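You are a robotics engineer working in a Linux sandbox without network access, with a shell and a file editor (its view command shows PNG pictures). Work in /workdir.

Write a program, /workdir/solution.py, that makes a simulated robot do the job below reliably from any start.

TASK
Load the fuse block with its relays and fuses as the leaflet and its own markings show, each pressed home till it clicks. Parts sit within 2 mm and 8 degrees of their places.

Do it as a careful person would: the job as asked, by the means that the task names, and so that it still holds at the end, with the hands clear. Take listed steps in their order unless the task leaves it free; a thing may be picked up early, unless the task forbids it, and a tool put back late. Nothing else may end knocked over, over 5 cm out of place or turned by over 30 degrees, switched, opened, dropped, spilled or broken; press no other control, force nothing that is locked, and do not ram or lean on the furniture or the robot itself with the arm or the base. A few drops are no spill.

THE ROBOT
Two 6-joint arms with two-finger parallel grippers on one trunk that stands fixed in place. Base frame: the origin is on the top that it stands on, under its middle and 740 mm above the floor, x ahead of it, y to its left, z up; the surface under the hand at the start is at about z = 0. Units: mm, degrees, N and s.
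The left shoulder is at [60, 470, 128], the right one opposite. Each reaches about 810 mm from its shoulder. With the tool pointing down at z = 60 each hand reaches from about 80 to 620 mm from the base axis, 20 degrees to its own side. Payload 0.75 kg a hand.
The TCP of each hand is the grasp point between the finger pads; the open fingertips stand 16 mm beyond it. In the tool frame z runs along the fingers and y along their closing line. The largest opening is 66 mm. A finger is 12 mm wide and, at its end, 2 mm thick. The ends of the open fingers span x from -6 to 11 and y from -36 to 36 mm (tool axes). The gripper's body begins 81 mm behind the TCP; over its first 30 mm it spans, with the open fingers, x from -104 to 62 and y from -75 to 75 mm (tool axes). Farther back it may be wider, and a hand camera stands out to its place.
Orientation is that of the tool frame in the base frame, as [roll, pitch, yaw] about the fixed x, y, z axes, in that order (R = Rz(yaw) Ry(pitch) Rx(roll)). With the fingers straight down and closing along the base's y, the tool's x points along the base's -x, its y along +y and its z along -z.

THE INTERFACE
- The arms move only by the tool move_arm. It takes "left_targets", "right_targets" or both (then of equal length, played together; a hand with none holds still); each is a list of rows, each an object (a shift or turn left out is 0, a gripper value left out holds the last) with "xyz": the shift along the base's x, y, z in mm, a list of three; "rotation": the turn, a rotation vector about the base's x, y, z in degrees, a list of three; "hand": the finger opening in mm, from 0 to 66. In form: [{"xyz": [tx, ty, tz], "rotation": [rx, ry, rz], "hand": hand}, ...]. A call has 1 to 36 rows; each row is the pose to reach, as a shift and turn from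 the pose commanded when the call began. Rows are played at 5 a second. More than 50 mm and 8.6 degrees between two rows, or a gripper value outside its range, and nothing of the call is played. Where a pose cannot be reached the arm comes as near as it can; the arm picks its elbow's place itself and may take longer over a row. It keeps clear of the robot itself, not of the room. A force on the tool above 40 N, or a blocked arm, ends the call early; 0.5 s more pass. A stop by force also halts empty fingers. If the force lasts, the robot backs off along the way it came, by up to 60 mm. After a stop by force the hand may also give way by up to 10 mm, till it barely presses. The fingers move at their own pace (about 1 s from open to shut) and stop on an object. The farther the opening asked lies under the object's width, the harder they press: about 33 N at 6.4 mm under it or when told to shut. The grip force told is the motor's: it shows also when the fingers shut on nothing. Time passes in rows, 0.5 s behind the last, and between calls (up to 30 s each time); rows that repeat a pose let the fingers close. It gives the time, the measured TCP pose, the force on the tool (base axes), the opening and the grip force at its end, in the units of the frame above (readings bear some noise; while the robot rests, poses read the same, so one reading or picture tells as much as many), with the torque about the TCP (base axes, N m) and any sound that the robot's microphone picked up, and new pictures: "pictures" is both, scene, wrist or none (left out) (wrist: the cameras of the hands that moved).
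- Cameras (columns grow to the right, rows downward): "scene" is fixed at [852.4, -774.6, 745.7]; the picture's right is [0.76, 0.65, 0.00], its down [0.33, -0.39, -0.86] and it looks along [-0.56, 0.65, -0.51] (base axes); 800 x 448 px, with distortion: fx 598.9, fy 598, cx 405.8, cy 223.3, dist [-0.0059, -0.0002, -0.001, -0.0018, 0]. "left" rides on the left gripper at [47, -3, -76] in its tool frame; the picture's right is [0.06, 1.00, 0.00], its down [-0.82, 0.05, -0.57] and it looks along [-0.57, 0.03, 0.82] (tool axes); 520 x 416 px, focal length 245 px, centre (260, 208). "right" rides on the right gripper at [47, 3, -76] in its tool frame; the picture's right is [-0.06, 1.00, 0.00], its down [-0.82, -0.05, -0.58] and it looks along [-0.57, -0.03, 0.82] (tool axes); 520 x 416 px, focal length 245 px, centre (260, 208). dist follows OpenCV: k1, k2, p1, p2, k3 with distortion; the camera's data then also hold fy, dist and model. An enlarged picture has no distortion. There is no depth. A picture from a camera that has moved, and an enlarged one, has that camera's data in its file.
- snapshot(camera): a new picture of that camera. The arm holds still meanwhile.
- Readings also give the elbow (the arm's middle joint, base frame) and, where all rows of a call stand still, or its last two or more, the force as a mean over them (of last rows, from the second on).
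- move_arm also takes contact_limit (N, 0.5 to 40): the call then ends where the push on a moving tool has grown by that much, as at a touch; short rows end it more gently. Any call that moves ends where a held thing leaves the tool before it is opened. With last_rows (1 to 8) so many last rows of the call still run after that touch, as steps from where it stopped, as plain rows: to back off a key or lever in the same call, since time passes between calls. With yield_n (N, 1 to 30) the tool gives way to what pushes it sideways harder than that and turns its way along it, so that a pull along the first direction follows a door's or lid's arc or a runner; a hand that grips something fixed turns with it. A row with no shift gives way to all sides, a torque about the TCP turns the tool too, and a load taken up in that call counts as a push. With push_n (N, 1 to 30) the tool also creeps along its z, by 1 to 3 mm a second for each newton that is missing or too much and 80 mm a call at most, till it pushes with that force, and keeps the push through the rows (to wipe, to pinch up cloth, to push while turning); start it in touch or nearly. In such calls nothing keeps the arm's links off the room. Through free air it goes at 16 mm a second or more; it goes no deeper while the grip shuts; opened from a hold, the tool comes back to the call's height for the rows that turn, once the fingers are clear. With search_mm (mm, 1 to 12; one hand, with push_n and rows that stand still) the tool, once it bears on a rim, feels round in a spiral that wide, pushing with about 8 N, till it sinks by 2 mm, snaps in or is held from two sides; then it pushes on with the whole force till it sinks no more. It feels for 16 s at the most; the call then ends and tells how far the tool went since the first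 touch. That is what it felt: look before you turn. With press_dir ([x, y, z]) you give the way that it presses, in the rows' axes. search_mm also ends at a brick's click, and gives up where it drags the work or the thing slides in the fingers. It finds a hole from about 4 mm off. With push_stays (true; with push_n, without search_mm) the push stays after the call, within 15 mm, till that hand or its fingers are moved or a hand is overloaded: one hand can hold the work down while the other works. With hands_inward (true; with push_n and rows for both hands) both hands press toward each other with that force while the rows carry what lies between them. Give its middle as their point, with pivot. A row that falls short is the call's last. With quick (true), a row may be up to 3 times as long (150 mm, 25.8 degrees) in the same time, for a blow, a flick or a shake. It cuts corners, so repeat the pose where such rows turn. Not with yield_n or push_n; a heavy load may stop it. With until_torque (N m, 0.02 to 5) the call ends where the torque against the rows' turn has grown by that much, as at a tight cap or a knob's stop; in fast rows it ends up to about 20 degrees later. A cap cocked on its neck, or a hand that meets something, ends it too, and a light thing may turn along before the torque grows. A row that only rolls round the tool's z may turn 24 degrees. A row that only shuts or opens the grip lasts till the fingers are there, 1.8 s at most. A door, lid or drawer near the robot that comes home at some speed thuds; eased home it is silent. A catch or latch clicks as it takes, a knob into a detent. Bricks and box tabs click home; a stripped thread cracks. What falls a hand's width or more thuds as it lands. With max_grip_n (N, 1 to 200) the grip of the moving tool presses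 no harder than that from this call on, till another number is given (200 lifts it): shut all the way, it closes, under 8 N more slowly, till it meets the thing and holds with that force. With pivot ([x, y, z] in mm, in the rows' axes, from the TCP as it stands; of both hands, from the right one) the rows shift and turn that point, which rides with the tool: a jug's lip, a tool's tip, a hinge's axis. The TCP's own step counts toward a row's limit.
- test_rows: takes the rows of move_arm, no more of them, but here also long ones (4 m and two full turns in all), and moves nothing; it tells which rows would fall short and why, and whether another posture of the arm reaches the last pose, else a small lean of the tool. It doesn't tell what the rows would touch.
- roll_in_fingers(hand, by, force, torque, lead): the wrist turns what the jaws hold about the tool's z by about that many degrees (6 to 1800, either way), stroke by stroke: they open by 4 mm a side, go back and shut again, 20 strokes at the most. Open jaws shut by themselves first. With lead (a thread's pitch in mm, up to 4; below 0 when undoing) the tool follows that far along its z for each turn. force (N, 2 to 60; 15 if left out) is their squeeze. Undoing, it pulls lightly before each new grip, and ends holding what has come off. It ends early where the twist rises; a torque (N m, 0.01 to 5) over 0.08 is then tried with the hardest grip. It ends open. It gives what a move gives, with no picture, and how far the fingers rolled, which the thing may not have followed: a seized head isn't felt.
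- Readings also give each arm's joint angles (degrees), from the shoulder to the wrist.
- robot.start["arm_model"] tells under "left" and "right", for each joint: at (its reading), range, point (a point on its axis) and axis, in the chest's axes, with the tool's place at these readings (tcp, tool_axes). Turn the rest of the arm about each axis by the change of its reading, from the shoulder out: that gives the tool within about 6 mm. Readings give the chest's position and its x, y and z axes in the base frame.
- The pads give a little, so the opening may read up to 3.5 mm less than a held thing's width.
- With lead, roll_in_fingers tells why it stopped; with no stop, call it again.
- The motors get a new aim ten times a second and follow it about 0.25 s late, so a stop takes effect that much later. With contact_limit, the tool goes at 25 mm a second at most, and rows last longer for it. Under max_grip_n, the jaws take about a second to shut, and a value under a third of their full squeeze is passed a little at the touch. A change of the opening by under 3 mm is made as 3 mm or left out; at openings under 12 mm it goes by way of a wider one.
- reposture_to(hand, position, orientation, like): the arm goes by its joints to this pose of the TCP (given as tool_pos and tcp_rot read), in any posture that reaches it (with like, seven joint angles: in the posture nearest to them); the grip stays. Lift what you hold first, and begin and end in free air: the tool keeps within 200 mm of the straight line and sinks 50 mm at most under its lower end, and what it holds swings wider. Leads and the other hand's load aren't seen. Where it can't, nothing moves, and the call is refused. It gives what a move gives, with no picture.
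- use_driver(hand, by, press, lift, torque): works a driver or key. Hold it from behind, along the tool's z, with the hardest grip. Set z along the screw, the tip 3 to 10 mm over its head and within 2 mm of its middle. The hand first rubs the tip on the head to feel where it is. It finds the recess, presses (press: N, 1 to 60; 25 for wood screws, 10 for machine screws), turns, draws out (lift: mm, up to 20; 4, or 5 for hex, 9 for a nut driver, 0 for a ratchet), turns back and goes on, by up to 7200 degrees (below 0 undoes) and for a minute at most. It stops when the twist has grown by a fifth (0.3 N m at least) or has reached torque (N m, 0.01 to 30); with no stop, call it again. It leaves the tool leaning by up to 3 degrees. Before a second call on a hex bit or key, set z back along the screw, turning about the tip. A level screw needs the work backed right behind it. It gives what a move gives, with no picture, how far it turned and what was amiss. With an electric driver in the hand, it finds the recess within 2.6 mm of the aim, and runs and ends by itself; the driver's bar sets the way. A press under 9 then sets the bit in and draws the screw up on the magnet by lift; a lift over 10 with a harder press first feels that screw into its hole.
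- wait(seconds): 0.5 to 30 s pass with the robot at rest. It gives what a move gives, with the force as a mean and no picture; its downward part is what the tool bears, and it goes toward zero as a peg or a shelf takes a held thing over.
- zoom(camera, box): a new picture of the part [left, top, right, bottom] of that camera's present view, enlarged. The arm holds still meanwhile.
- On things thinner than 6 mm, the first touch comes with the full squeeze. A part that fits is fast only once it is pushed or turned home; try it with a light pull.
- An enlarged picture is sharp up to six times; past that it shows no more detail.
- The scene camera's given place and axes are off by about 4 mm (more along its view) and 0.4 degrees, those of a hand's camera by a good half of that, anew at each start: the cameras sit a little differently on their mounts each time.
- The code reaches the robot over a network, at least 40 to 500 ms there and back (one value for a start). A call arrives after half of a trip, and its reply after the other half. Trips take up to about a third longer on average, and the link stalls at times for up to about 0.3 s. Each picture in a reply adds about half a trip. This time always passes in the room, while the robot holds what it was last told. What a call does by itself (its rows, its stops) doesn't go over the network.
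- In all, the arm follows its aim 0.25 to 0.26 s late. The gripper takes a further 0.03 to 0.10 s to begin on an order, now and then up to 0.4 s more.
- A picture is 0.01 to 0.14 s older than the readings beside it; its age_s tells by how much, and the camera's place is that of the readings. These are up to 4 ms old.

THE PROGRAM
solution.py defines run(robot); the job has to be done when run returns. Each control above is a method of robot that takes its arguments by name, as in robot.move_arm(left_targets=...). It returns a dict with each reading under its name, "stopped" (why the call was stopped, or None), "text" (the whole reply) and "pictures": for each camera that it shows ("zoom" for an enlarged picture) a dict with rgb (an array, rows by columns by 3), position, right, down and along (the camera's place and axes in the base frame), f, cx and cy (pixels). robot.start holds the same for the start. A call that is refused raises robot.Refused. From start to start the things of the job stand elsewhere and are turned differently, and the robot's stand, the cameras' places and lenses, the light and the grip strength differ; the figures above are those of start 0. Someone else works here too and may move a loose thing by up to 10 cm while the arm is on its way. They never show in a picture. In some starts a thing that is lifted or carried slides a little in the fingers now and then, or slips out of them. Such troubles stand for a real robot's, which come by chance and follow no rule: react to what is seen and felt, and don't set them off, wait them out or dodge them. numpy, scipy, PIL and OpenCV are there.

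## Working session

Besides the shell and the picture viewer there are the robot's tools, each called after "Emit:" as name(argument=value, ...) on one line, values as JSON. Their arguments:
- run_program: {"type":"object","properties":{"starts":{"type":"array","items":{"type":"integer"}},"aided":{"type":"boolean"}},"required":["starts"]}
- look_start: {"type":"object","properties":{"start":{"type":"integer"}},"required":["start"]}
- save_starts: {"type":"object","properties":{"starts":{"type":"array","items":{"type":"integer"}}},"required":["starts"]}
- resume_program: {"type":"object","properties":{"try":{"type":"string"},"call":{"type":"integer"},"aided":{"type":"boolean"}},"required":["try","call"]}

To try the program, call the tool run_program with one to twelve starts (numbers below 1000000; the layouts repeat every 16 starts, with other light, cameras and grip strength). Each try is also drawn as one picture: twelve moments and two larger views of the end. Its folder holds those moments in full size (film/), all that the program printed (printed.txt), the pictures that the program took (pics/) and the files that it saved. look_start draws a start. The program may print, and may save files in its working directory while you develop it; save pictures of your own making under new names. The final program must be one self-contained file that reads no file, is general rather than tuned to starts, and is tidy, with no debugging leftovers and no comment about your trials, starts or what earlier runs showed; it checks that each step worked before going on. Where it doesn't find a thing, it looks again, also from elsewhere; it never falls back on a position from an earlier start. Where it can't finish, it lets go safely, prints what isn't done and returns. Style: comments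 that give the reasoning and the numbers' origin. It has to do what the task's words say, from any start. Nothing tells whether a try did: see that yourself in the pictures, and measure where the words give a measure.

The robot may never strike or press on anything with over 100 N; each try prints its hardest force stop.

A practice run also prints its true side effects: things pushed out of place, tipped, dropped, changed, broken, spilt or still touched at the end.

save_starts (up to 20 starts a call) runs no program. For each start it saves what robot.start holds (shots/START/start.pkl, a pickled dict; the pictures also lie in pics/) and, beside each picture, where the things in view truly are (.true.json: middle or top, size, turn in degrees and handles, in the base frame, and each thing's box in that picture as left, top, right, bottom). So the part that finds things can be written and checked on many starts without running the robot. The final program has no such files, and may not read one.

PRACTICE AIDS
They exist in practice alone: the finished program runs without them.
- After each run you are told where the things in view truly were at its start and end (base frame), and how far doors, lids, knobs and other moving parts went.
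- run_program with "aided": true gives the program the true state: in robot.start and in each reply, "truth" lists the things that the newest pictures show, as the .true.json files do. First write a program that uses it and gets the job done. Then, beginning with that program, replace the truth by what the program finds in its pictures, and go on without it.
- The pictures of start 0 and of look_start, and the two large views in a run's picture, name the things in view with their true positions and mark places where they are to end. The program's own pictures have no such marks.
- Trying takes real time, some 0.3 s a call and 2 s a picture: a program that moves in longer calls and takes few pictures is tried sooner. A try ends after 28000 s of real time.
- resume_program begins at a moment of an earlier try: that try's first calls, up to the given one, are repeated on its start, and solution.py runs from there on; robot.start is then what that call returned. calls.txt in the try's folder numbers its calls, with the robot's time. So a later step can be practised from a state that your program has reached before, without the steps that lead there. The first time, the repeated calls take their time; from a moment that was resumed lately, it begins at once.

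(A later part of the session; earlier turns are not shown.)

```bash
cd /workdir && grep -v "stock" runs/041_start83/log.txt | sed -n 1,125p | cut -c1-230
```

```text
   7 confirm scene 45
  12   deck 34 [10.43  1.14 -2.56] [ 2.64 -0.86  2.99] 10
  14   deck 33 [-0.11 -0.17  0.  ] [0.11 0.03 0.15] 10
  21   deck 22 [ 3.12  8.44 -0.49] [ 2.74 -1.51 -2.85] 10
  23   deck 23 [-0.05 -0.16 -0.1 ] [ 0.11 -0.    0.  ] 10
  41 == brown cube relay START right lean 2.0 goal [93.  50.  73.3  0.   0.   0. ]
  44   part 0.79 [-231.68   56.74   45.2 ] [ 0.86 -5.61 -7.75]
  44   grip miss [ 3.65 -0.71 31.98]
  46   part 0.71 [-232.54   56.84   45.69] [ 1.14 -5.04 -8.41]
  46   grip miss [ 0.19  0.1  24.06]
  48   part 0.58 [-233.14   55.98   45.91] [ 1.77 -4.18 -9.43]
  48   grip miss [0.78 2.47 3.6 ]
  50   part 0.57 [-233.01   56.     45.72] [ 1.68 -4.23 -9.44]
  50   grip miss [1.14 2.76 2.81]
  52   part 0.58 [-232.86   56.01   45.55] [ 1.66 -4.16 -9.49]
  52   grip miss [1.26 2.74 2.78]
  54   part 0.58 [-232.9    56.07   45.58] [ 1.73 -4.17 -9.42]
  54   grip miss [1.56 3.01 2.12]
  56   part 0.58 [-233.     56.11   45.72] [ 1.79 -4.09 -9.46]
  56   grip miss [1.58 2.98 1.93]
  58   part 0.56 [-233.03   56.1    45.63] [ 1.74 -4.02 -9.52]
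  58   grip miss [1.28 2.97 1.82]
  59 TROUBLE the fingers could not be brought round it
  61 SEARCH brown cube relay START [-230.65   59.69   51.84]
  62   move miss [-0.39 -5.4   0.03] [ 0.8  -0.01  0.01  0.74 -0.1  -0.21] [0 0 0 0 1 1]
  63   move miss [ 0.95 -5.14  0.32] [ 0.52 -0.24  0.25  0.76  0.32 -0.46] [0 1 0 0 1 0]
  69   read at [-228.33   55.83   27.2 ] 0.94 [-223.66   60.53   40.38] [ 33.78 -14.68  -4.12]
  71   read at [-228.33   55.83   27.2 ] 0.95 [-225.09   56.11   40.69] [ 33.31 -14.84  -4.32]
  71   lean [  3.24   0.28   0.49  33.14 -14.77  -4.3 ]
  73 == brown cube relay START right lean 36.46 goal [93.  50.  73.3  0.   0.   0. ]
  76   part 0.96 [-229.97   53.88   37.01] [ 32.96 -14.53  -4.7 ]
  76   grip miss [ 2.06  3.48 37.73]
  78   part 0.96 [-230.11   54.33   36.9 ] [ 32.23 -14.5   -4.8 ]
  78   grip miss [ 0.98 -2.06 24.13]
  79   ! stopped in row 4 (right hand): the force on the tool changed by as much as was asked; the commanded pose now lies on the row's line, as far along as the tool got [] [-3.46 -0.68 11.4 ] 47.1
  80   move miss [  1.67 -17.88  24.53] [ 4.54  2.51  3.67  3.04 -6.72 -2.18] [1 1 1 1 0 0]
  80 TROUBLE something is in the way of the fingers
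  82 SEARCH brown cube relay START [-231.2    32.83   67.17]
  88   outline 0.58 [-228.98   57.02   32.5 ] [-61.86  73.72  61.86]
  93   read at [-231.2    32.83   52.2 ] 0.84 [-225.13   64.81   36.39] [59.77 45.17 17.65]
  95   read at [-231.2    32.83   52.2 ] 0.93 [-225.19   55.53   40.18] [ 34.99 -14.9   -4.18]
  95   FOUND [-0. -0.] [-225.19   55.53   40.18] [ 34.99 -14.9   -4.18]
  97 == brown cube relay START right lean 41.45 goal [93.  50.  73.3  0.   0.   0. ]
 102   part 0.96 [-230.55   53.81   37.12] [ 32.8  -14.22  -4.76]
 102   grip miss [ 5.62  2.76 38.74]
 104   part 0.96 [-230.71   54.01   36.81] [ 32.74 -14.19  -4.77]
 104   grip miss [-1.12 -0.54 23.05]
 105   ! stopped in row 5 (right hand): the force on the tool changed by as much as was asked; the commanded pose now lies on the row's line, as far along as the tool got [] [-5.54 -0.94  9.8 ] 34.5
 106   move miss [ -0.66 -15.03  21.57] [ 3.58  3.63  3.03  4.98 -5.42 -4.19] [1 1 1 1 0 0]
 106 TROUBLE something is in the way of the fingers
 108 SEARCH brown cube relay START [-236.58   35.78   63.41]
 114   outline 0.56 [-229.41   57.45   32.5 ] [-61.86  73.72  61.86]
 119   read at [-236.58   35.78   52.2 ] 0.85 [-224.88   64.94   36.39] [60.33 40.27 16.1 ]
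 121   read at [-236.58   35.78   52.2 ] 0.93 [-225.41   55.48   40.52] [ 34.8  -14.42  -4.07]
 121   FOUND [-0. -0.] [-225.41   55.48   40.52] [ 34.8  -14.42  -4.07]
 123 == brown cube relay START right lean 45.39 goal [93.  50.  73.3  0.   0.   0. ]
 128   part 0.96 [-231.24   54.02   36.6 ] [ 32.84 -13.91  -4.73]
 128   grip miss [ 6.19  2.15 38.57]
 130   part 0.96 [-231.13   54.28   36.42] [ 32.9  -14.05  -4.7 ]
 130   grip miss [-0.41  0.01 24.94]
 131   ! stopped in row 4 (right hand): the force on the tool passed its limit at 56 N (the readings are from after the stop) [reset] [] [-0.75  0.64  4.7 ] 39.5
 132   move miss [ -1.75 -17.38  26.1 ] [ 4.94  5.    3.79  8.06 -6.84 -7.78] [1 1 1 1 0 0]
 132 TROUBLE something is in the way of the fingers
 134 SEARCH brown cube relay START [-240.2    35.31   65.07]
 140   outline 0.59 [-229.24   56.93   32.5 ] [-61.86  73.72  61.86]
 145   read at [-240.2    35.31   52.2 ] 0.85 [-224.7    64.79   36.22] [59.69 38.75 15.57]
 147   read at [-240.2    35.31   52.2 ] 0.93 [-225.82   55.68   40.28] [ 34.4  -14.18  -3.86]
 147   FOUND [-0. -0.] [-225.82   55.68   40.28] [ 34.4  -14.18  -3.86]
 149 == brown cube relay START right lean 37.2 goal [93.  50.  73.3  0.   0.   0. ]
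 152   part 0.96 [-230.09   53.89   36.85] [ 32.8  -14.69  -4.78]
 152   grip miss [ 6.14  1.79 38.76]
 154   part 0.96 [-229.93   54.48   36.94] [ 32.38 -14.7   -4.84]
 154   grip miss [-0.61  1.   23.4 ]
 155   ! stopped in row 4 (right hand): the force on the tool changed by as much as was asked; the commanded pose now lies on the row's line, as far along as the tool got [] [-2.78 -0.42  8.2 ] 47.3
 156   move miss [  0.33 -13.49  23.49] [ 3.24  2.64  3.57  3.67 -6.58 -3.07] [1 1 1 1 0 0]
 156 TROUBLE something is in the way of the fingers
 158 SEARCH brown cube relay START [-232.76   36.65   67.25]
 164   outline 0.55 [-228.95   57.3    32.5 ] [-61.86  73.72  61.86]
 169   read at [-232.76   36.65   52.2 ] 0.84 [-224.83   64.4    36.7 ] [58.96 42.42 16.81]
 171   read at [-232.76   36.65   52.2 ] 0.93 [-225.13   55.92   40.33] [ 34.9  -14.9   -4.27]
 171   FOUND [-0. -0.] [-225.13   55.92   40.33] [ 34.9  -14.9   -4.27]
 173 == grey cube relay PUMP right lean 0.0 goal [-31.   50.   73.3   0.    0.    0. ]
 176   part 0.93 [-278.26   68.92   41.49] [-0.06 -0.17  0.23]
 176   grip miss [ 1.27 -1.11 34.2 ]
 178   part 0.93 [-278.12   68.76   41.32] [-0.19 -0.26  0.23]
 178   grip miss [ 0.92  0.21 23.5 ]
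 180   part 0.93 [-278.05   68.79   41.08] [-0.08 -0.12  0.21]
 180   grip miss [ 1.15 -0.38  1.58]
 182   held 0.92 [ 0.6  -4.71  0.89] [0.02 0.43 0.31] 
 186   deck 3 [ 0.8  -0.33  0.09] [-0.04 -0.1  -0.01] 2
 187   held 0.93 [-0.07 -0.01  0.11] [-0.01  0.13 -0.08] 
 187   hover [ 0.89 -0.92 41.77] [ 0.02  0.55 -0.08]
 189   deck 4 [-0.    0.08 -0.02] [ 0.01  0.12 -0.05] 2
 190   held 0.93 [-0.03  0.    0.04] [-0.03  0.05 -0.03] 
 190   hover [-1.2   1.44 15.22] [-0.06  0.63 -0.06]
 192   deck 5 [ 0.06 -0.11 -0.3 ] [-0.   -0.07 -0.02] 2
 193   held 0.92 [ 0.05 -0.01 -0.07] [-0.   -0.08  0.01] 
 193   hover [-0.28  0.24  2.48] [-0.    0.39 -0.18]
 194   !  ['the right tool went since the first touch: [0.0, -0.2, -3.0]'] [-5.35  0.48 10.9 ] 26.8
 197   deck 5 [0.1  0.39 0.31] [ 0.02 -0.04  0.18] 2
 198   held 0.93 [ 0.06 -0.    0.04] [ 0.04  0.42 -0.27] 
 198   no click, tips -6.35 [ 0.26 -0.09 -6.06] [-0.07  0.17 -0.17]
 199   press 8 [ 0.18  1.52 12.5 ] [0.22 0.06 0.38] 0.28
 200   press 14 [ 0.2   1.32 18.5 ] [ 0.13  0.04 -0.2 ] 0.18
 201   !  ['heard: snap'] [ 4.93  1.09 15.9 ] 26.8
 201   press 19 [ 4.93  1.09 15.9 ] [ 0.32  0.14 -3.12] 0.47
 205   deck 6 [-0.26 -0.22  0.16] [-0.02  0.04 -0.06] 2
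 206   part 0.93 [-30.52  49.95  73.49] [ 0.01  0.27 -0.21]
 206   result grey cube relay PUMP clicked True proud 0.19
 208 == black cube relay FAN right lean 0.0 goal [-93.   50.   73.3   0.    0.    0. ]
 212   part 0.93 [-277.23   19.28   40.83] [0.63 0.39 0.19]
 212   grip miss [ 1.06 -2.39 35.49]
 214   part 0.93 [-276.82   19.09   40.66] [0.59 0.19 0.11]
 214   grip miss [-0.16 -0.18 24.74]
 216   part 0.93 [-277.16   19.23   40.69] [0.55 0.13 0.07]
 216   grip miss [ 2.6  -0.33  0.16]
 218   part 0.93 [-276.76   19.18   40.75] [0.44 0.   0.15]
 218   grip miss [-1.09 -0.58 -1.2 ]
 223   deck 3 [-0.01  0.36  0.29] [0.02 0.   0.22] 2
 224   held 0.94 [ 0.2  -0.64  0.19] [ 0.52 -0.08 -0.23] 
 224   hover [ 0.3   0.34 46.04] [0.76 0.02 0.23]
 226   deck 3 [ 0.44 -0.2  -0.81] [ 0.03 -0.01 -0.33] 2
 227   held 0.93 [ 0.03  0.   -0.06] [ 0.05  0.02 -0.01] 
 227   hover [-0.04  1.39 19.64] [ 0.06 -0.05 -0.27]
 229   deck 2 [-0.18  0.12 -0.01] [0.01 0.03 0.06] 2
```

```bash
cd /workdir && ls && wc -l src/*.py final_v7.py && diff -ru src_v7 src | head -300
```

```text
__pycache__
build.py
dev
final_v7.py
pics
runs
shots
solution.py
src
src_v1
src_v2
src_v3
src_v4
src_v5
src_v6
src_v7
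start0
tmp
   241 src/a_model.py
   310 src/b_vision.py
   302 src/c_arm.py
   206 src/d_plan.py
   286 src/e_find.py
   337 src/f_job.py
    24 src/z_debug.py
  1622 final_v7.py
  3328 total
diff -ru src_v7/c_arm.py src/c_arm.py
--- src_v7/c_arm.py	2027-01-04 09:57:44.262572708 +0000
+++ src/c_arm.py	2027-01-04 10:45:36.987056850 +0000
@@ -48,6 +48,7 @@
         self.shut = False  # whether the fingers were last told to shut
         self.lags, self.sense = LAGS.copy(), np.ones(6, int)
         self.mount = inv(self.forward(self.q)[0]) @ View(start['pictures'][side]).given
+        self.off_centre = []  # how far along the closing line the camera has seen held parts
         # It rests beside its own shoulder and above what stands there, a 200 mm can at the most.
         self.rest = self.inverse(shift(260, 370 * np.sign(self.points[1][1]), 260) @ turn('y', 180), self.q)
 
@@ -117,6 +118,10 @@
     def camera(self):
         return self.tool() @ self.mount
 
+    def centred(self, T):
+        """The tool pose that has T midway between the fingers: the camera sits up to 5 mm aside on its mount."""
+        return T @ shift(0, -np.median(self.off_centre or [0]), 0)
+
     def joints(self, T, near):
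         """The readings at which the tool truly has the pose T."""
         true = q = self.inverse(T, near)
diff -ru src_v7/e_find.py src/e_find.py
--- src_v7/e_find.py	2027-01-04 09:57:44.263159249 +0000
+++ src/e_find.py	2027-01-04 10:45:36.985915589 +0000
@@ -246,6 +246,15 @@
             self.bench.loose[socket] = shape
             self.bench.unread.add(socket)
 
+    def check_lean(self, socket):
+        """A part that fell back into its pocket may lean there by 20 degrees, yet pass for upright from above."""
+        upright = self.bench.loose.pop(socket)
+        found = self.walk_round(socket.part, middle_of(socket.part.kind, upright), 14)
+        if found is None or angle(found, upright) > 45:
+            found = upright
+        log('  lean', to_twist(inv(upright) @ found) * [1, 1, 1, 57, 57, 57])  #D
+        self.bench.loose[socket] = shift(*(upright - found)[:2, 3], 0) @ found
+
     def search_by_colour(self, socket, middles):
         """Follows up the six likeliest patches that show round these points."""
         tried = []
@@ -263,6 +272,8 @@
         for tray in TRAYS:
             if socket not in bench.loose and (hint is None or apart(hint, tray) < 160):
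                 self.survey(tray)
+        if socket in bench.loose:
+            return self.check_lean(socket)
         # On a tray a white part shows by its lettering alone, and so does a black one on the block.
         if socket not in bench.loose and hint is not None and bench.floor(hint, 15) > 0:
             self.examine(socket, np.r_[hint[:2], min(bench.floor(hint, 15), CUBE.mouth) + 12], 32)
diff -ru src_v7/f_job.py src/f_job.py
--- src_v7/f_job.py	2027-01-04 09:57:44.263024889 +0000
+++ src/f_job.py	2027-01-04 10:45:36.988661401 +0000
@@ -13,6 +13,7 @@
     def plan(self, socket, source):
         for transfer in self.bench.routes(socket, source):
             self.use(transfer.arm)
+            transfer = transfer._replace(grip=self.arm.centred(transfer.grip))
             if not any(self.arm.meets_robot(T @ transfer.grip) for T in (source, transfer.goal) if T is not None):
                 return transfer
         raise Trouble('no arm can take it where it lies')
@@ -51,6 +52,8 @@
             arm.fingers(opening)
             raise Trouble('the fingers did not close on it')
         self.bench.failed.pop()
+        if not arm.off_centre and not gently:
+            self.measure_held(part)
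         arm.move(shift(0, 0, 20) @ arm.tool(), step=8)
         if gently:
             arm.fingers(0)
@@ -81,6 +84,7 @@
         keep(kind='held', part=name(part), view=view, hold=self.hold, new=arm.mount @ seen, mount=arm.mount, share=share)  #D
         if share > GOOD_FACE:
             self.hold = arm.mount @ seen
+            arm.off_centre.append(np.clip(self.hold[1, 3], -6, 6))
         return share > GOOD_FACE
 
     def check_hold(self, part):
@@ -154,7 +158,8 @@
         """Presses a started part home with the shut fingertips, which cannot jam it sideways."""
         arm = self.arm
         R = arm.tool()[:3, :3]
-        top = seat(socket) @ pose(R) @ shift(np.clip(23 * R[2, 0], -4, 4), 0, -TIP)  # their lower edge near its middle
+        edge = np.clip(23 * R[2, 0], -4, 4)  # brings their lower edge near its middle
+        top = arm.centred(seat(socket) @ pose(R) @ shift(edge, 0, -TIP))
         arm.move(shift(0, 0, 30) @ top)
         arm.fingers(0)
         for height in (14, 9):
```

```bash
cd /workdir && cat src/d_plan.py
```

```text
# ---------------------------------------------------------------------- planning

# The gripper's body in the tool's frame: the camera's arm, the fingers' rail and the camera's front edge.
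BODY = np.array([(x, y, z) for x in np.linspace(-104, 62, 9) for y in (-35, -12, 12, 35) for z in (-81, -111)]
                + [(x, y, -81) for x in (-35, -12, 12, 35) for y in (-75, -55, 55, 75)]
                + [(65, y, -63) for y in (-22, 0, 22)])
PAD = np.array([(x, 0, z) for x in np.arange(-5.5, 6) for z in np.arange(-3.5, TIP)])  # a point to each square mm
# The tool's turns in a part's frame, each with its tilt off the part's axis: with the fingers on two
# opposite sides of the part, or on its two ends, for one that lies along a wall.
GRIPS = ([(tilt, turn('z', roll) @ turn('x', 180) @ turn('y', -tilt))
          for roll in (0, 180, 90, 270) for tilt in range(-180, 180, 2)]
         + [(90, turn('z', roll) @ turn('x', end)) for roll in range(0, 360, 10) for end in (90, -90)])
SPOTS = np.array([(u, v, 0.) for v in (-165, -235) for u in range(-360, 361, 60)]  # bare bench: before the block
                 + [(u, v, 0.) for u in (-460, -400, 400, 460) for v in range(-60, 181, 60)])  # and beyond the trays

# grip: the tool's pose in the part's frame.  goal: the part's pose afterwards; None to tumble it.
Transfer = namedtuple('Transfer', 'arm grip opening goal')


def finger_points(*gaps):
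    """The fingers' outline in the tool's frame: 12 mm wide, 2 mm thick at the end, then thicker."""
    return np.array([(x, side * (gap / 2 + out), TIP - back) for gap in gaps for x in (-6, 6) for side in (-1, 1)
                     for back in (0, 8, 16, 32) for out in (0, 2 + .3 * back)])


def lean(T):
    """How far the fingers are from pointing straight down, in degrees."""
    return np.degrees(np.arccos(np.clip(-T[2, 2], -1, 1)))


class Bench:
    """What stands where, and which grips that leaves room for."""

    def __init__(self, arms):
        self.arms = arms
        self.loose = {}  # for each socket, its part's pose, while it is known and in no hand
        self.unread = set()  # the sockets whose parts were last found by their outline alone
        self.colours = {part: COLOURS[part.colour] for part in PARTS}  # until they are seen in this light
        self.pockets = []  # (kind, pose) of the pockets in which parts were found
        self.done = set()
        self.failed = []  # (arm, tool pose) of the grips that did not work
        self.leaflet = LEAFLET

    def note(self, part, T, colour):
        """Takes in a part that was read in a tray, unless one is known to be there; pockets are 40 apart."""
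        socket = next((s for s in SOCKETS if s.part == part and s not in self.done and s not in self.loose), None)
        if socket is None or any(np.hypot(*(T - other)[:2, 3]) < 22 for other in self.loose.values()):
            return
        self.forget(T)
        self.loose[socket], self.colours[part] = T, colour
        self.pockets.append((part.kind, T))

    def forget(self, pocket):
        self.pockets = [(kind, P) for kind, P in self.pockets if np.hypot(*(P - pocket)[:2, 3]) > 22]

    def parts(self):
        return [*((s.part, seat(s)) for s in self.done), *((s.part, T) for s, T in self.loose.items())]

    def tops(self, points, margin=0):
        """The height of what stands under each point."""
        spans = [corners(part.kind, T) for part, T in self.parts()]
        B = np.array([*FIXTURES, *((0, self.leaflet + back + 200, 340, 200, 20 + 2 * back) for back in range(0, 140, 10)),
                      *((*P.mean(0)[:2], *np.ptp(P, axis=0)[:2] / 2, P[:, 2].max()) for P in spans)])
        return ((abs(np.array(points)[:, None, :2] - B[:, :2]) < B[:, 2:4] + margin).all(2) * B[:, 4]).max(1)

    def floor(self, point, margin=0):
        """The height of what a part at this point lies on; none lies on the leaflet."""
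        return self.tops([point], margin)[0] if point[1] + margin < self.leaflet else 0

    def room(self, T, points, margin):
        P = apply(T, points)
        return (P[:, 2] - self.tops(P, margin)).min()

    def allows(self, arm, T, spare=20, opening=66):
        """Whether the arm can come down to the tool pose T, the last 25 mm straight."""
        return (max(arm.stretch(T), arm.stretch(shift(0, 0, 25) @ T)) < STRETCH - 6
                and arm.clear_of_robot(apply(T, np.vstack([BODY, finger_points(opening)])), spare)
                and self.room(T, BODY, 8) > 3
                and all(arm.posture(P) is not None for P in (T, arm.within_reach(at_height(T, max(T[2, 3], 130))))))

    def rested(self, kind, T, eye):
        """A lying part's pose, slid along the line of sight, where it is 8 mm uncertain, onto what is under it."""
        P, sight = corners(kind, T), T[:3, 3] - eye
        gap = P[:, 2].min() - self.floor(P.mean(0))
        return shift(*sight * -gap / sight[2]) @ T if abs(gap) < 8 and not standing(T) else T

    def fit_grip(self, kind, R, ends):
        """The deepest grip with the turn R that suits the part's poses at both ends, and the fingers' opening."""
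        width = abs(R[:3, 1]) @ kind.size
        depths = [width / 2] if abs(R[2, 1]) > .5 else kind.body * np.array([.5, .25, .75, .1, .9])
        if any(map(standing, ends)):
            # The fingers cross the part's axis half way down the grip, so that a push does not turn it.
            depth = (kind.stored - TRAY_TOP - 4.5 - 6 * np.sin(np.radians(lean(R)))) / 2
            depths = [depth] if all(map(standing, ends)) else [depth, depth + 3, depth + 6]
        for opening in (min(width + 20, 66), width + 12, width + 7):
            found = []
            for depth in depths:
                grip = shift(0, 0, -depth) @ R @ shift(0, 0, 10 - TIP)
                # A standing part leaves the fingertips 4.5 mm to spare; beside a lying one they all but touch.
                lack = max(((4.5 if standing(T) else 1) - self.room(T @ grip, finger_points(width, opening), 1))
                           / -(T @ grip)[2, 2] for T in ends)
                grip = grip @ shift(0, 0, -max(lack, 0))
                inside = abs(apply(grip, PAD) + [0, 0, kind.body / 2]) < np.array([*kind.size[:2], kind.body]) / 2
                found.append((inside.all(1).sum(), grip))
            area, grip = max(found, key=lambda f: f[0])
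            if area > 45:  # a third of the usual grip still holds a few grams
                return grip, opening
        return None, None

    def transfers(self, kind, source, goal, inserting=False):
        """The ways to bring a part from source to goal with one grip, the most upright first."""
        ends, ranked = [T for T in (source, goal) if T is not None], []
        for tilt, R in GRIPS:
            steepest = max(lean(T @ R) for T in ends)
            for arm in self.arms if steepest < 56 else ():
                # At a socket the camera is on the shoulder's side, whence it sees the deck and the part's top.
                if inserting and not (-22 < tilt and angle(R, arm.down(tilt)) < 1):
                    continue
                blind = not -110 < tilt <= 50  # the camera does not see the part's top
                if goal is None:  # leaning back now, the hand can tumble it farther
                    cost = steepest + abs(20 - np.degrees(np.arcsin((source @ R)[2, 0]))) * 2
                elif blind and standing(goal):
                    continue
                else:
                    cost = steepest ** 2 / 30 + 8 * (arm.shoulder()[0] * source[0, 3] < 0) + 40 * blind
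                stretch = max(arm.stretch(T @ R) for T in ends)
                if stretch > STRETCH + 30:
                    continue
                cost += max(stretch - 555, 0) ** 2 / 100  # over its last 40 mm the arm is ever harder to steer
                for other, T in self.failed:  # neither that grip again, nor soon one with its closing line
                    if np.linalg.norm((T - source)[:3, 3]) < 40:
                        cost += 30 * (other is arm and angle(T, source @ R) < 7) + 15 * (abs(T[:, 1] @ source @ R[:, 1]) > .9)
                ranked.append((cost, arm, R))
        for _, arm, R in sorted(ranked, key=lambda r: r[0]):
            grip, opening = self.fit_grip(kind, R, ends)
            if opening and all(self.allows(arm, T @ grip, 0 if standing(source) else 15, opening) for T in ends):
                yield Transfer(arm, grip, opening, goal)

    def direct(self, socket, source):
        return self.transfers(socket.part.kind, source, seat(socket), inserting=True)

    def empty_pockets(self, kind):
        """The poses in which a part of this kind could be stood in a pocket, the right way round first."""
        empty = [P for k, P in self.pockets
                 if k == kind and all(np.hypot(*(P - T)[:2, 3]) > 30 for T in self.loose.values())]
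        turns = (0, 90, 270, 180) if kind.size[0] == kind.size[1] else (0, 180)
        return [P @ turn('z', yaw) for yaw in turns for P in empty]

    def bare_spots(self, point, distance=0):
        """Places on the bench where a hand has room all round; first those so far from the point."""
        spots = [p for p, ahead in zip(SPOTS, apply(self.arms[0].block, SPOTS))
                 if ahead[0] > 110 and apart(ahead, (0, 0)) > 200 and self.tops([p], 40)[0] == 0
                 and all(apart(p, arm.shoulder()) > 230 for arm in self.arms)]
        return sorted(spots, key=lambda p: abs(apart(p, point) - distance))

    def lying_poses(self, kind, source):
        """Poses on the bare bench to which a part can be carried, on the side on which it lies now."""
        sides = sorted(ON_ITS_SIDES, key=lambda R: -R[2, :3] @ source[2, :3])[:1 if abs(source[2, 2]) < .7 else 4]
        return [at_height(shift(*p) @ turn('z', yaw) @ R @ shift(0, 0, kind.body / 2), abs(R[2, :3]) @ kind.size / 2)
                for p in self.bare_spots(source[:3, 3]) for R in sides for yaw in range(0, 360, 45)]

    def routes(self, socket, source):
        """The first moves by which a part can come to its socket, those of the shortest routes first."""
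        kind = socket.part.kind
        self.leaflet = max(LEAFLET, corners(kind, source)[:, 1].max() + 20)  # it does not stand where the part lies
        if socket in self.unread:  # its blades may be at either end
            yield from self.transfers(kind._replace(size=(*kind.size[:2], 2 * kind.size[2] - kind.body)), source, None)
            return
        if source[2, 2] > .75:
            yield from self.direct(socket, source)
        pockets = [P for P in self.empty_pockets(kind) if not standing(source) or angle(P, source) > 45
                   or np.linalg.norm((P - source)[:3, 3]) > 15]
        leans = [next((lean(way.grip) for way in self.direct(socket, P)), 90) for P in pockets]
        if min(leans, default=90) == 90:  # the socket itself is blocked
            return
        by_pocket = (way for i in np.argsort(leans, kind='stable') for way in self.transfers(kind, source, pockets[i]))
        by_bench = self.by_bench(kind, source, pockets)
        # To stand a lying part up the hand leans by 45 degrees, which takes the open bench.
        crowded = not standing(source) and self.tops([middle_of(kind, source)], 35)[0] > 0
        for ways in (by_bench, by_pocket) if crowded else (by_pocket, by_bench):
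            yield from ways

    def by_bench(self, kind, source, pockets):
        for lying in self.lying_poses(kind, source) if any(self.transfers(kind, source, None)) else ():
            if any(self.transfers(kind, source, lying)) and any(any(self.transfers(kind, lying, P)) for P in pockets):
                yield from self.transfers(kind, source, lying)

    def next_of(self, waiting, arm):
        """Which of these sockets to load now: one whose part leaves room for the others.  The arm at work
        goes on if it can, with its farthest socket, so that its camera hangs over empty ones."""
        def first_way(socket):
            source = self.loose.pop(socket)
            way = next(self.direct(socket, source), None)
            self.loose[socket] = source
            return way

        ways = {s: first_way(s) for s in waiting if s in self.loose}
        ready = sorted((s for s in ways if ways[s]),
                       key=lambda s: (ways[s].arm is not arm, s.u * np.sign(ways[s].arm.shoulder()[0])))
        for socket in ready:
            self.done.add(socket)
            harmless = all(first_way(other) for other in ready if other != socket)
            self.done.remove(socket)
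            if harmless:
                return socket
        return (ready or waiting)[0]
```

```bash
cd /workdir && cat src/f_job.py
```

```text
# ----------------------------------------------------------------------- the job

class Job(Scout):
    """Handles the parts, one at a time."""

    def __init__(self, robot):
        super().__init__(robot)
        self.hold = None  # the held part's pose in the tool's frame, where it is known
        self.jammed = set()  # the sockets whose parts have to come out again

    def plan(self, socket, source):
        for transfer in self.bench.routes(socket, source):
            self.use(transfer.arm)
            transfer = transfer._replace(grip=self.arm.centred(transfer.grip))
            if not any(self.arm.meets_robot(T @ transfer.grip) for T in (source, transfer.goal) if T is not None):
                return transfer
        raise Trouble('no arm can take it where it lies')

    def pick(self, part, source, transfer):
        """Takes the part up, after checking in close pictures that the fingers are round it."""
        arm, grip, opening, goal = transfer
        self.bench.failed.append((arm, source @ grip))  # until it has worked
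        # A lying part may be only 9 mm high, so there the fingertips go on down till they touch.
        bottom, leeway = (0, .25) if standing(source) else (-3, 1.3)
        self.travel(shift(0, 0, 25) @ above(source @ grip, 35), hand=opening)
        arm.move(above(source @ grip, 35), step=15)
        for attempt in range(8):
            if goal is not None and facing(inv(arm.camera()) @ source) > .15:
                seen = self.measure(part, source, 12 if attempt == 0 else 5, 1 if level(source) else 5)
                if seen is None and attempt == 0:
                    raise Trouble('it is not where it was seen')
                source = source if seen is None else settled(seen)
            high = (arm.tool() - source @ grip)[2, 3]
            miss = np.r_[(arm.tool() - above(source @ grip, high))[:2, 3], high]
            log('  grip miss', miss)  #D
            if abs(miss).max() < 1.8 + leeway * attempt and abs(miss[:2] @ arm.tool()[:2, 1]) < 1.5 + .2 * attempt:
                break
            # The fingertips pass the top only when they are well in line.
            height = bottom if np.hypot(*miss[:2]) < (2.5 if high > 12 else 5) and high < 28 else 24
            arm.move(above(source @ grip, height), step=6, contact_limit=20)
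            if arm.halted and (arm.tool() - source @ grip)[2, 3] > 4:
                raise Trouble('something is in the way of the fingers')
        else:
            if goal is not None:
                raise Trouble('the fingers could not be brought round it')
        self.hold = None if goal is None else inv(arm.tool()) @ source
        gently = not (standing(source) and level(source))  # out of its pocket, a finger may shut against a wall
        arm.fingers(0, 14 if gently else 200)
        if not (self.gripped(part.kind) if goal is not None and standing(goal) else arm.holds()):
            arm.fingers(opening)
            raise Trouble('the fingers did not close on it')
        self.bench.failed.pop()
        if not arm.off_centre and not gently:
            self.measure_held(part)
        arm.move(shift(0, 0, 20) @ arm.tool(), step=8)
        if gently:
            arm.fingers(0)

    def gripped(self, kind):
        return abs(self.arm.gap + 1 - abs(self.hold[1, :2]) @ kind.size[:2]) < 3  # the pads give by about 1 mm

    def measure_held(self, part):
        """Brings the hold up to date, and tells whether it could.  The pads leave a part
        free only to slide between them and to turn about their closing line."""
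        arm = self.arm
        if not self.gripped(part.kind):
            self.hold = None
            raise Trouble('it slipped in the fingers')
        view = arm.look(apply(arm.tool(), self.hold[:3, 3]), 24)
        square = aligned(self.hold, 1)
        closing = abs(square[1, :3]) > .5
        spread = np.r_[np.where(closing, 3, 6), np.where(closing, 8, .4)]
        for swings, drops, reach in (((0,), (0,), 5), (range(-48, 49, 6), (0, 12), 12)):
            guesses = [inv(arm.mount) @ shift(0, 0, 8) @ turn('y', swing) @ shift(0, 0, -8) @ square @ shift(0, 0, -drop)
                       for swing in swings for drop in drops]
            matches = match_face(view, [T for T in guesses if facing(T) > .05], part, reach, reach / 2)
            seen, share = read_face(view, matches, part, spread)
            if share > .85:
                break
        d = to_twist(inv(self.hold) @ arm.mount @ seen)  #D
        log('  held', round(share, 2), d[:3], np.degrees(d[3:]), 'SLID' * bool(abs(d[[0, 2]]).max() > 2 or abs(d[4]) > .05))  #D
        keep(kind='held', part=name(part), view=view, hold=self.hold, new=arm.mount @ seen, mount=arm.mount, share=share)  #D
        if share > GOOD_FACE:
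            self.hold = arm.mount @ seen
            arm.off_centre.append(np.clip(self.hold[1, 3], -6, 6))
        return share > GOOD_FACE

    def check_hold(self, part):
        """As measure_held, which may fail only where the camera grazes the part's top."""
        if not self.measure_held(part) and facing(inv(self.arm.mount) @ self.hold) > .3:
            self.hold = None
            raise Trouble('its top no longer shows between the fingers')

    def tips(self, kind, goal):
        """Where the held part's lower end is, from where it is to be."""
        end = (0, 0, -kind.size[2])
        return apply(self.arm.tool() @ self.hold, end) - apply(goal, end)

    def align(self, part, entry, by_deck):
        """Brings the part's lower end 4 mm over the opening, whose chamfer catches 1 mm to each side."""
        for attempt in range(8):
            if by_deck:
                self.see_block()
            self.check_hold(part)
            if self.bench.room(entry @ inv(self.hold), BODY, 5) < 8:  # it has yet to sink so far
                raise Trouble('it slid so far that the hand has no room')
            miss = self.tips(part.kind, entry)
            log('  hover', miss, np.degrees(to_twist(self.arm.tool() @ self.hold)[3:]))  #D
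            if np.hypot(*miss[:2]) < .8 + .15 * attempt and miss[2] < 7:
                return
            height = 4 if miss[2] < 25 and np.hypot(*miss[:2]) < 5 else 18
            self.arm.move(shift(0, 0, height) @ entry @ inv(self.hold), step=8)
        if np.linalg.norm(self.tips(part.kind, entry) - (0, 0, 4)) > 4:
            raise Trouble('it could not be brought over the opening')

    def release(self, opening):
        """The aim stays put while the fingers open: 5 N are enough to draw a fuse out again."""
        self.arm.fingers(opening)
        self.arm.move(shift(0, 0, 22) @ self.arm.tool(), step=8)

    # ---- into the socket

    def insert(self, socket):
        """Starts the held part in its socket and pushes."""
        arm, part, kind = self.arm, socket.part, socket.part.kind
        entry = at_height(seat(socket), kind.mouth + kind.size[2])
        self.travel(entry @ inv(self.hold))
        self.robot.clicked = False
        for _ in range(4):
            self.align(part, entry, by_deck=True)
            arm.push_down(kind.push, search_mm=3)
            if self.robot.clicked or self.press_held(part, entry):
                return
            arm.move(shift(0, 0, 6 - self.tips(kind, entry)[2]) @ arm.tool(), step=8)
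        raise Trouble('its blades did not find the slots')

    def press_held(self, part, entry):
        """Presses the held part home if its blades are in the slots, and tells whether they are.
        The push has slid them 1.5 mm to the slots' far end, and a part that leans by 4 degrees does
        not click.  So they are eased back to the middle, and the hand presses from straight over them."""
        arm, depth = self.arm, self.tips(part.kind, entry)[2]
        arm.move(shift(0, 0, depth + 2) @ entry @ inv(self.hold), step=3)
        for _ in range(3):
            self.see_block()
            self.measure_held(part)
            tips = self.tips(part.kind, entry)
            log('  no click, tips', depth, tips, np.degrees(to_twist(self.arm.tool() @ self.hold)[3:]))  #D
            if tips[2] > -1.5 or np.hypot(*tips[:2]) > 3:
                return False
            arm.press(shift(*tips[:2], min(tips[2], depth)) @ entry @ inv(self.hold))
            if self.robot.clicked:
                break
        return True

    def press_top(self, socket):
        """Presses a started part home with the shut fingertips, which cannot jam it sideways."""
        arm = self.arm
        R = arm.tool()[:3, :3]
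        edge = np.clip(23 * R[2, 0], -4, 4)  # brings their lower edge near its middle
        top = arm.centred(seat(socket) @ pose(R) @ shift(edge, 0, -TIP))
        arm.move(shift(0, 0, 30) @ top)
        arm.fingers(0)
        for height in (14, 9):
            arm.move(shift(0, 0, height) @ top, step=8)
            self.see_block()
        arm.move(top, step=3)
        arm.press(top)
        arm.move(shift(0, 0, 22) @ arm.tool(), step=8)
        arm.fingers(socket.part.kind.size[1] + 15)

    def make_sure(self, socket):
        """From just above a part in its socket: presses it until it has clicked and is seen to be down."""
        for presses_left in (2, 1, 0):
            self.see_block()
            seen = self.measure(socket.part, shift(0, 0, 2) @ seat(socket), 8, slant=2)
            if seen is None or not in_socket(socket, seen):
                raise Trouble('it does not stand in its socket')
            proud = (seen - seat(socket))[2, 3]
            log('  result', name(socket.part), 'clicked', self.robot.clicked, 'proud', proud)  #D
            # Before the click it stands 3 mm proud, and the camera tells that within 1.3 mm.
            if proud < 2.3 and self.robot.clicked:
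                return
            if presses_left:
                self.robot.clicked = False
                self.press_top(socket)
        self.jammed.add(socket)
        raise Trouble('it would not click home')

    # ---- anywhere else, to take it afresh

    def stand(self, part, pocket):
        """Stands the held part in an empty pocket; gives its pose there."""
        arm, kind = self.arm, part.kind
        # From just over the other parts, the pocket is brought 30 degrees up the picture, past the held part.
        over = at_height(pocket, CUBE.stored + 8 + kind.size[2]) @ inv(self.hold)
        camera, mouth = over @ arm.mount, np.r_[pocket[:2, 3], TRAY_TOP]
        ray, way = (camera @ turn('x', 30))[:3, 2], mouth - camera[:3, 3]
        aside = shift(*(way - ray * way[2] / ray[2])) @ over
        self.travel(aside)
        arm.move(aside, step=15)
        view = arm.look(mouth, 44)
        keep(kind='pocket', part=name(part), view=view, camera=arm.camera(), pocket=pocket)  #D
        entry = at_height(find_pocket(view, inv(arm.camera()), kind, pocket), TRAY_TOP + kind.size[2])
        arm.move(at_height(entry @ inv(self.hold), over[2, 3]), step=15)
        self.align(part, entry, by_deck=False)
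        for _ in range(2):  # the blades go in first, then the body
            arm.push_down(9, search_mm=5)
            tips = self.tips(kind, entry)
            log('  stood', tips)  #D
            if tips[2] < kind.stored - entry[2, 3] + 2:
                break
        if tips[2] > (kind.stored - entry[2, 3]) / 2 or np.hypot(*tips[:2]) > 12:
            self.bench.forget(pocket)
            raise Trouble('it did not go into the pocket')
        placed = arm.tool() @ self.hold
        self.release(arm.gap + 10)
        return at_height(aligned(placed, 2), kind.stored)

    def lay_down(self, T):
        """Lowers the held part from 12 mm over the tool pose T till it touches, and lets it go."""
        self.travel(T)
        self.arm.move(shift(0, 0, 12) @ T, step=10)
        self.arm.push_down(3, rows=10)
        self.release(min(self.arm.gap + 16, 66))

    def tumble(self):
        """Lays down a part whose lettering is hidden, with the hand far over, so that it falls on a side."""
        arm = self.arm
        for spot in self.bench.bare_spots(arm.shoulder(), 380):  # there the arm can look from all sides
            for yaw in (0, 45, -45, 90, -90):
                T = shift(*spot[:2], 26) @ turn('z', yaw) @ arm.down(50)
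                if self.bench.allows(arm, T) and not arm.meets_robot(T):
                    return self.lay_down(T)
        raise Trouble('there is no room to lay it down')

    def put_down(self, socket, goal):
        """Frees the hand: at the goal, or without one in a pocket or on the bench."""
        arm, part = self.arm, socket.part
        if goal is None and self.hold is not None:
            goal = next((P for P in self.bench.empty_pockets(part.kind)
                         if lean(P @ inv(self.hold)) < 56 and self.bench.allows(arm, P @ inv(self.hold))), None)
        if goal is None:
            self.tumble()
        elif standing(goal):
            self.bench.loose[socket] = self.stand(part, goal)
        else:
            self.lay_down(goal @ inv(self.hold))
            self.bench.loose[socket] = goal

    # ---- all of it

    def advance(self, socket, source):
        """Takes the part one move toward its seat.  Most need only one."""
        part, self.robot.clicked = socket.part, False
        transfer = self.plan(socket, source)
        log('==', name(part), transfer.arm.side, 'lean', lean(source @ transfer.grip), 'goal', None if transfer.goal is None else to_twist(transfer.goal))  #D
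        if in_socket(socket, source) and socket not in self.jammed:
            self.travel(source @ transfer.grip, hand=transfer.opening)
            self.arm.move(shift(0, 0, 22) @ source @ transfer.grip, step=10)
        else:
            self.pick(part, source, transfer)
            self.jammed.discard(socket)
            if transfer.goal is None or not in_socket(socket, transfer.goal):
                return self.put_down(socket, transfer.goal)
            self.insert(socket)
            self.release(part.kind.size[1] + 15)
        self.make_sure(socket)
        self.bench.done.add(socket)

    def attempt(self, socket, step, *arguments):
        """Takes a step, and tells whether it worked out."""
        try:
            step(socket, *arguments)
            return True
        except (Trouble, self.robot.Refused) as trouble:
            print(f'{name(socket.part)}: {trouble}')
            log('TROUBLE', trouble); self.robot.snapshot(camera='scene'); self.arm.look()  #D
            return False

    def load(self, sockets):
        """Loads these sockets.  After each move the hand is empty, and a part that got away is looked for
        at once, so that the hands can keep clear of it.  A lying part takes up to three moves."""
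        bench, patience = self.bench, dict.fromkeys(sockets, 9)
        while waiting := [s for s in sockets if s not in bench.done and patience[s] > 0]:
            socket, hint = bench.next_of(waiting, self.arm), None
            if socket in bench.loose:
                patience[socket] -= 1 if self.attempt(socket, self.advance, bench.loose.pop(socket)) else 2
                for _ in range(3):
                    if self.arm.holds():
                        self.attempt(socket, self.put_down, None)
                if self.arm.holds():
                    raise Trouble('the hand could not be freed')
                hint = self.arm.tool()[:3, 3]
            if socket not in bench.done and socket not in bench.loose and not self.attempt(socket, self.search, hint):
                patience[socket] = 0

    def run(self):
        for arm in (*self.arms, None):  # out of the scene camera's view
            self.use(arm)
        block = self.find_block()
        keep(kind='block', block=block)  #D
        for arm in self.arms:
            arm.block = block
        for arm in sorted(self.arms, key=lambda arm: -arm.shoulder()[0]):
            self.calibrate(arm)
        for tray in TRAYS[::-1]:
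            self.survey(tray)
        for kind in STEPS:
            self.load([s for s in SOCKETS if s.part.kind == kind])
        self.load(SOCKETS)  # with the trays empty, a part that fell among others may lie free

    def let_go(self):
        """Lowers a part that is still held till it rests on whatever is under it, 80 mm to a call."""
        if self.arm is not None and self.arm.holds():
            for _ in range(int(self.arm.tool()[2, 3] / 80) + 1):
                self.arm.push_down(3, rows=25)
            self.release(min(self.arm.gap + 10, 66))

    def withdraw(self):
        self.use(None)


def run(robot):
    robot = Recorder(robot)  #D
    job = Job(Listening(robot))
    for stage in (job.run, job.let_go, job.withdraw):
        try:
            stage()
        except (Trouble, robot.Refused) as trouble:
            print(trouble)
        finally:  #D
            robot.save()  #D
    for socket in SOCKETS:
        if socket not in job.bench.done:
            print(f'Not done: the {name(socket.part)} is not home in its socket.')
```

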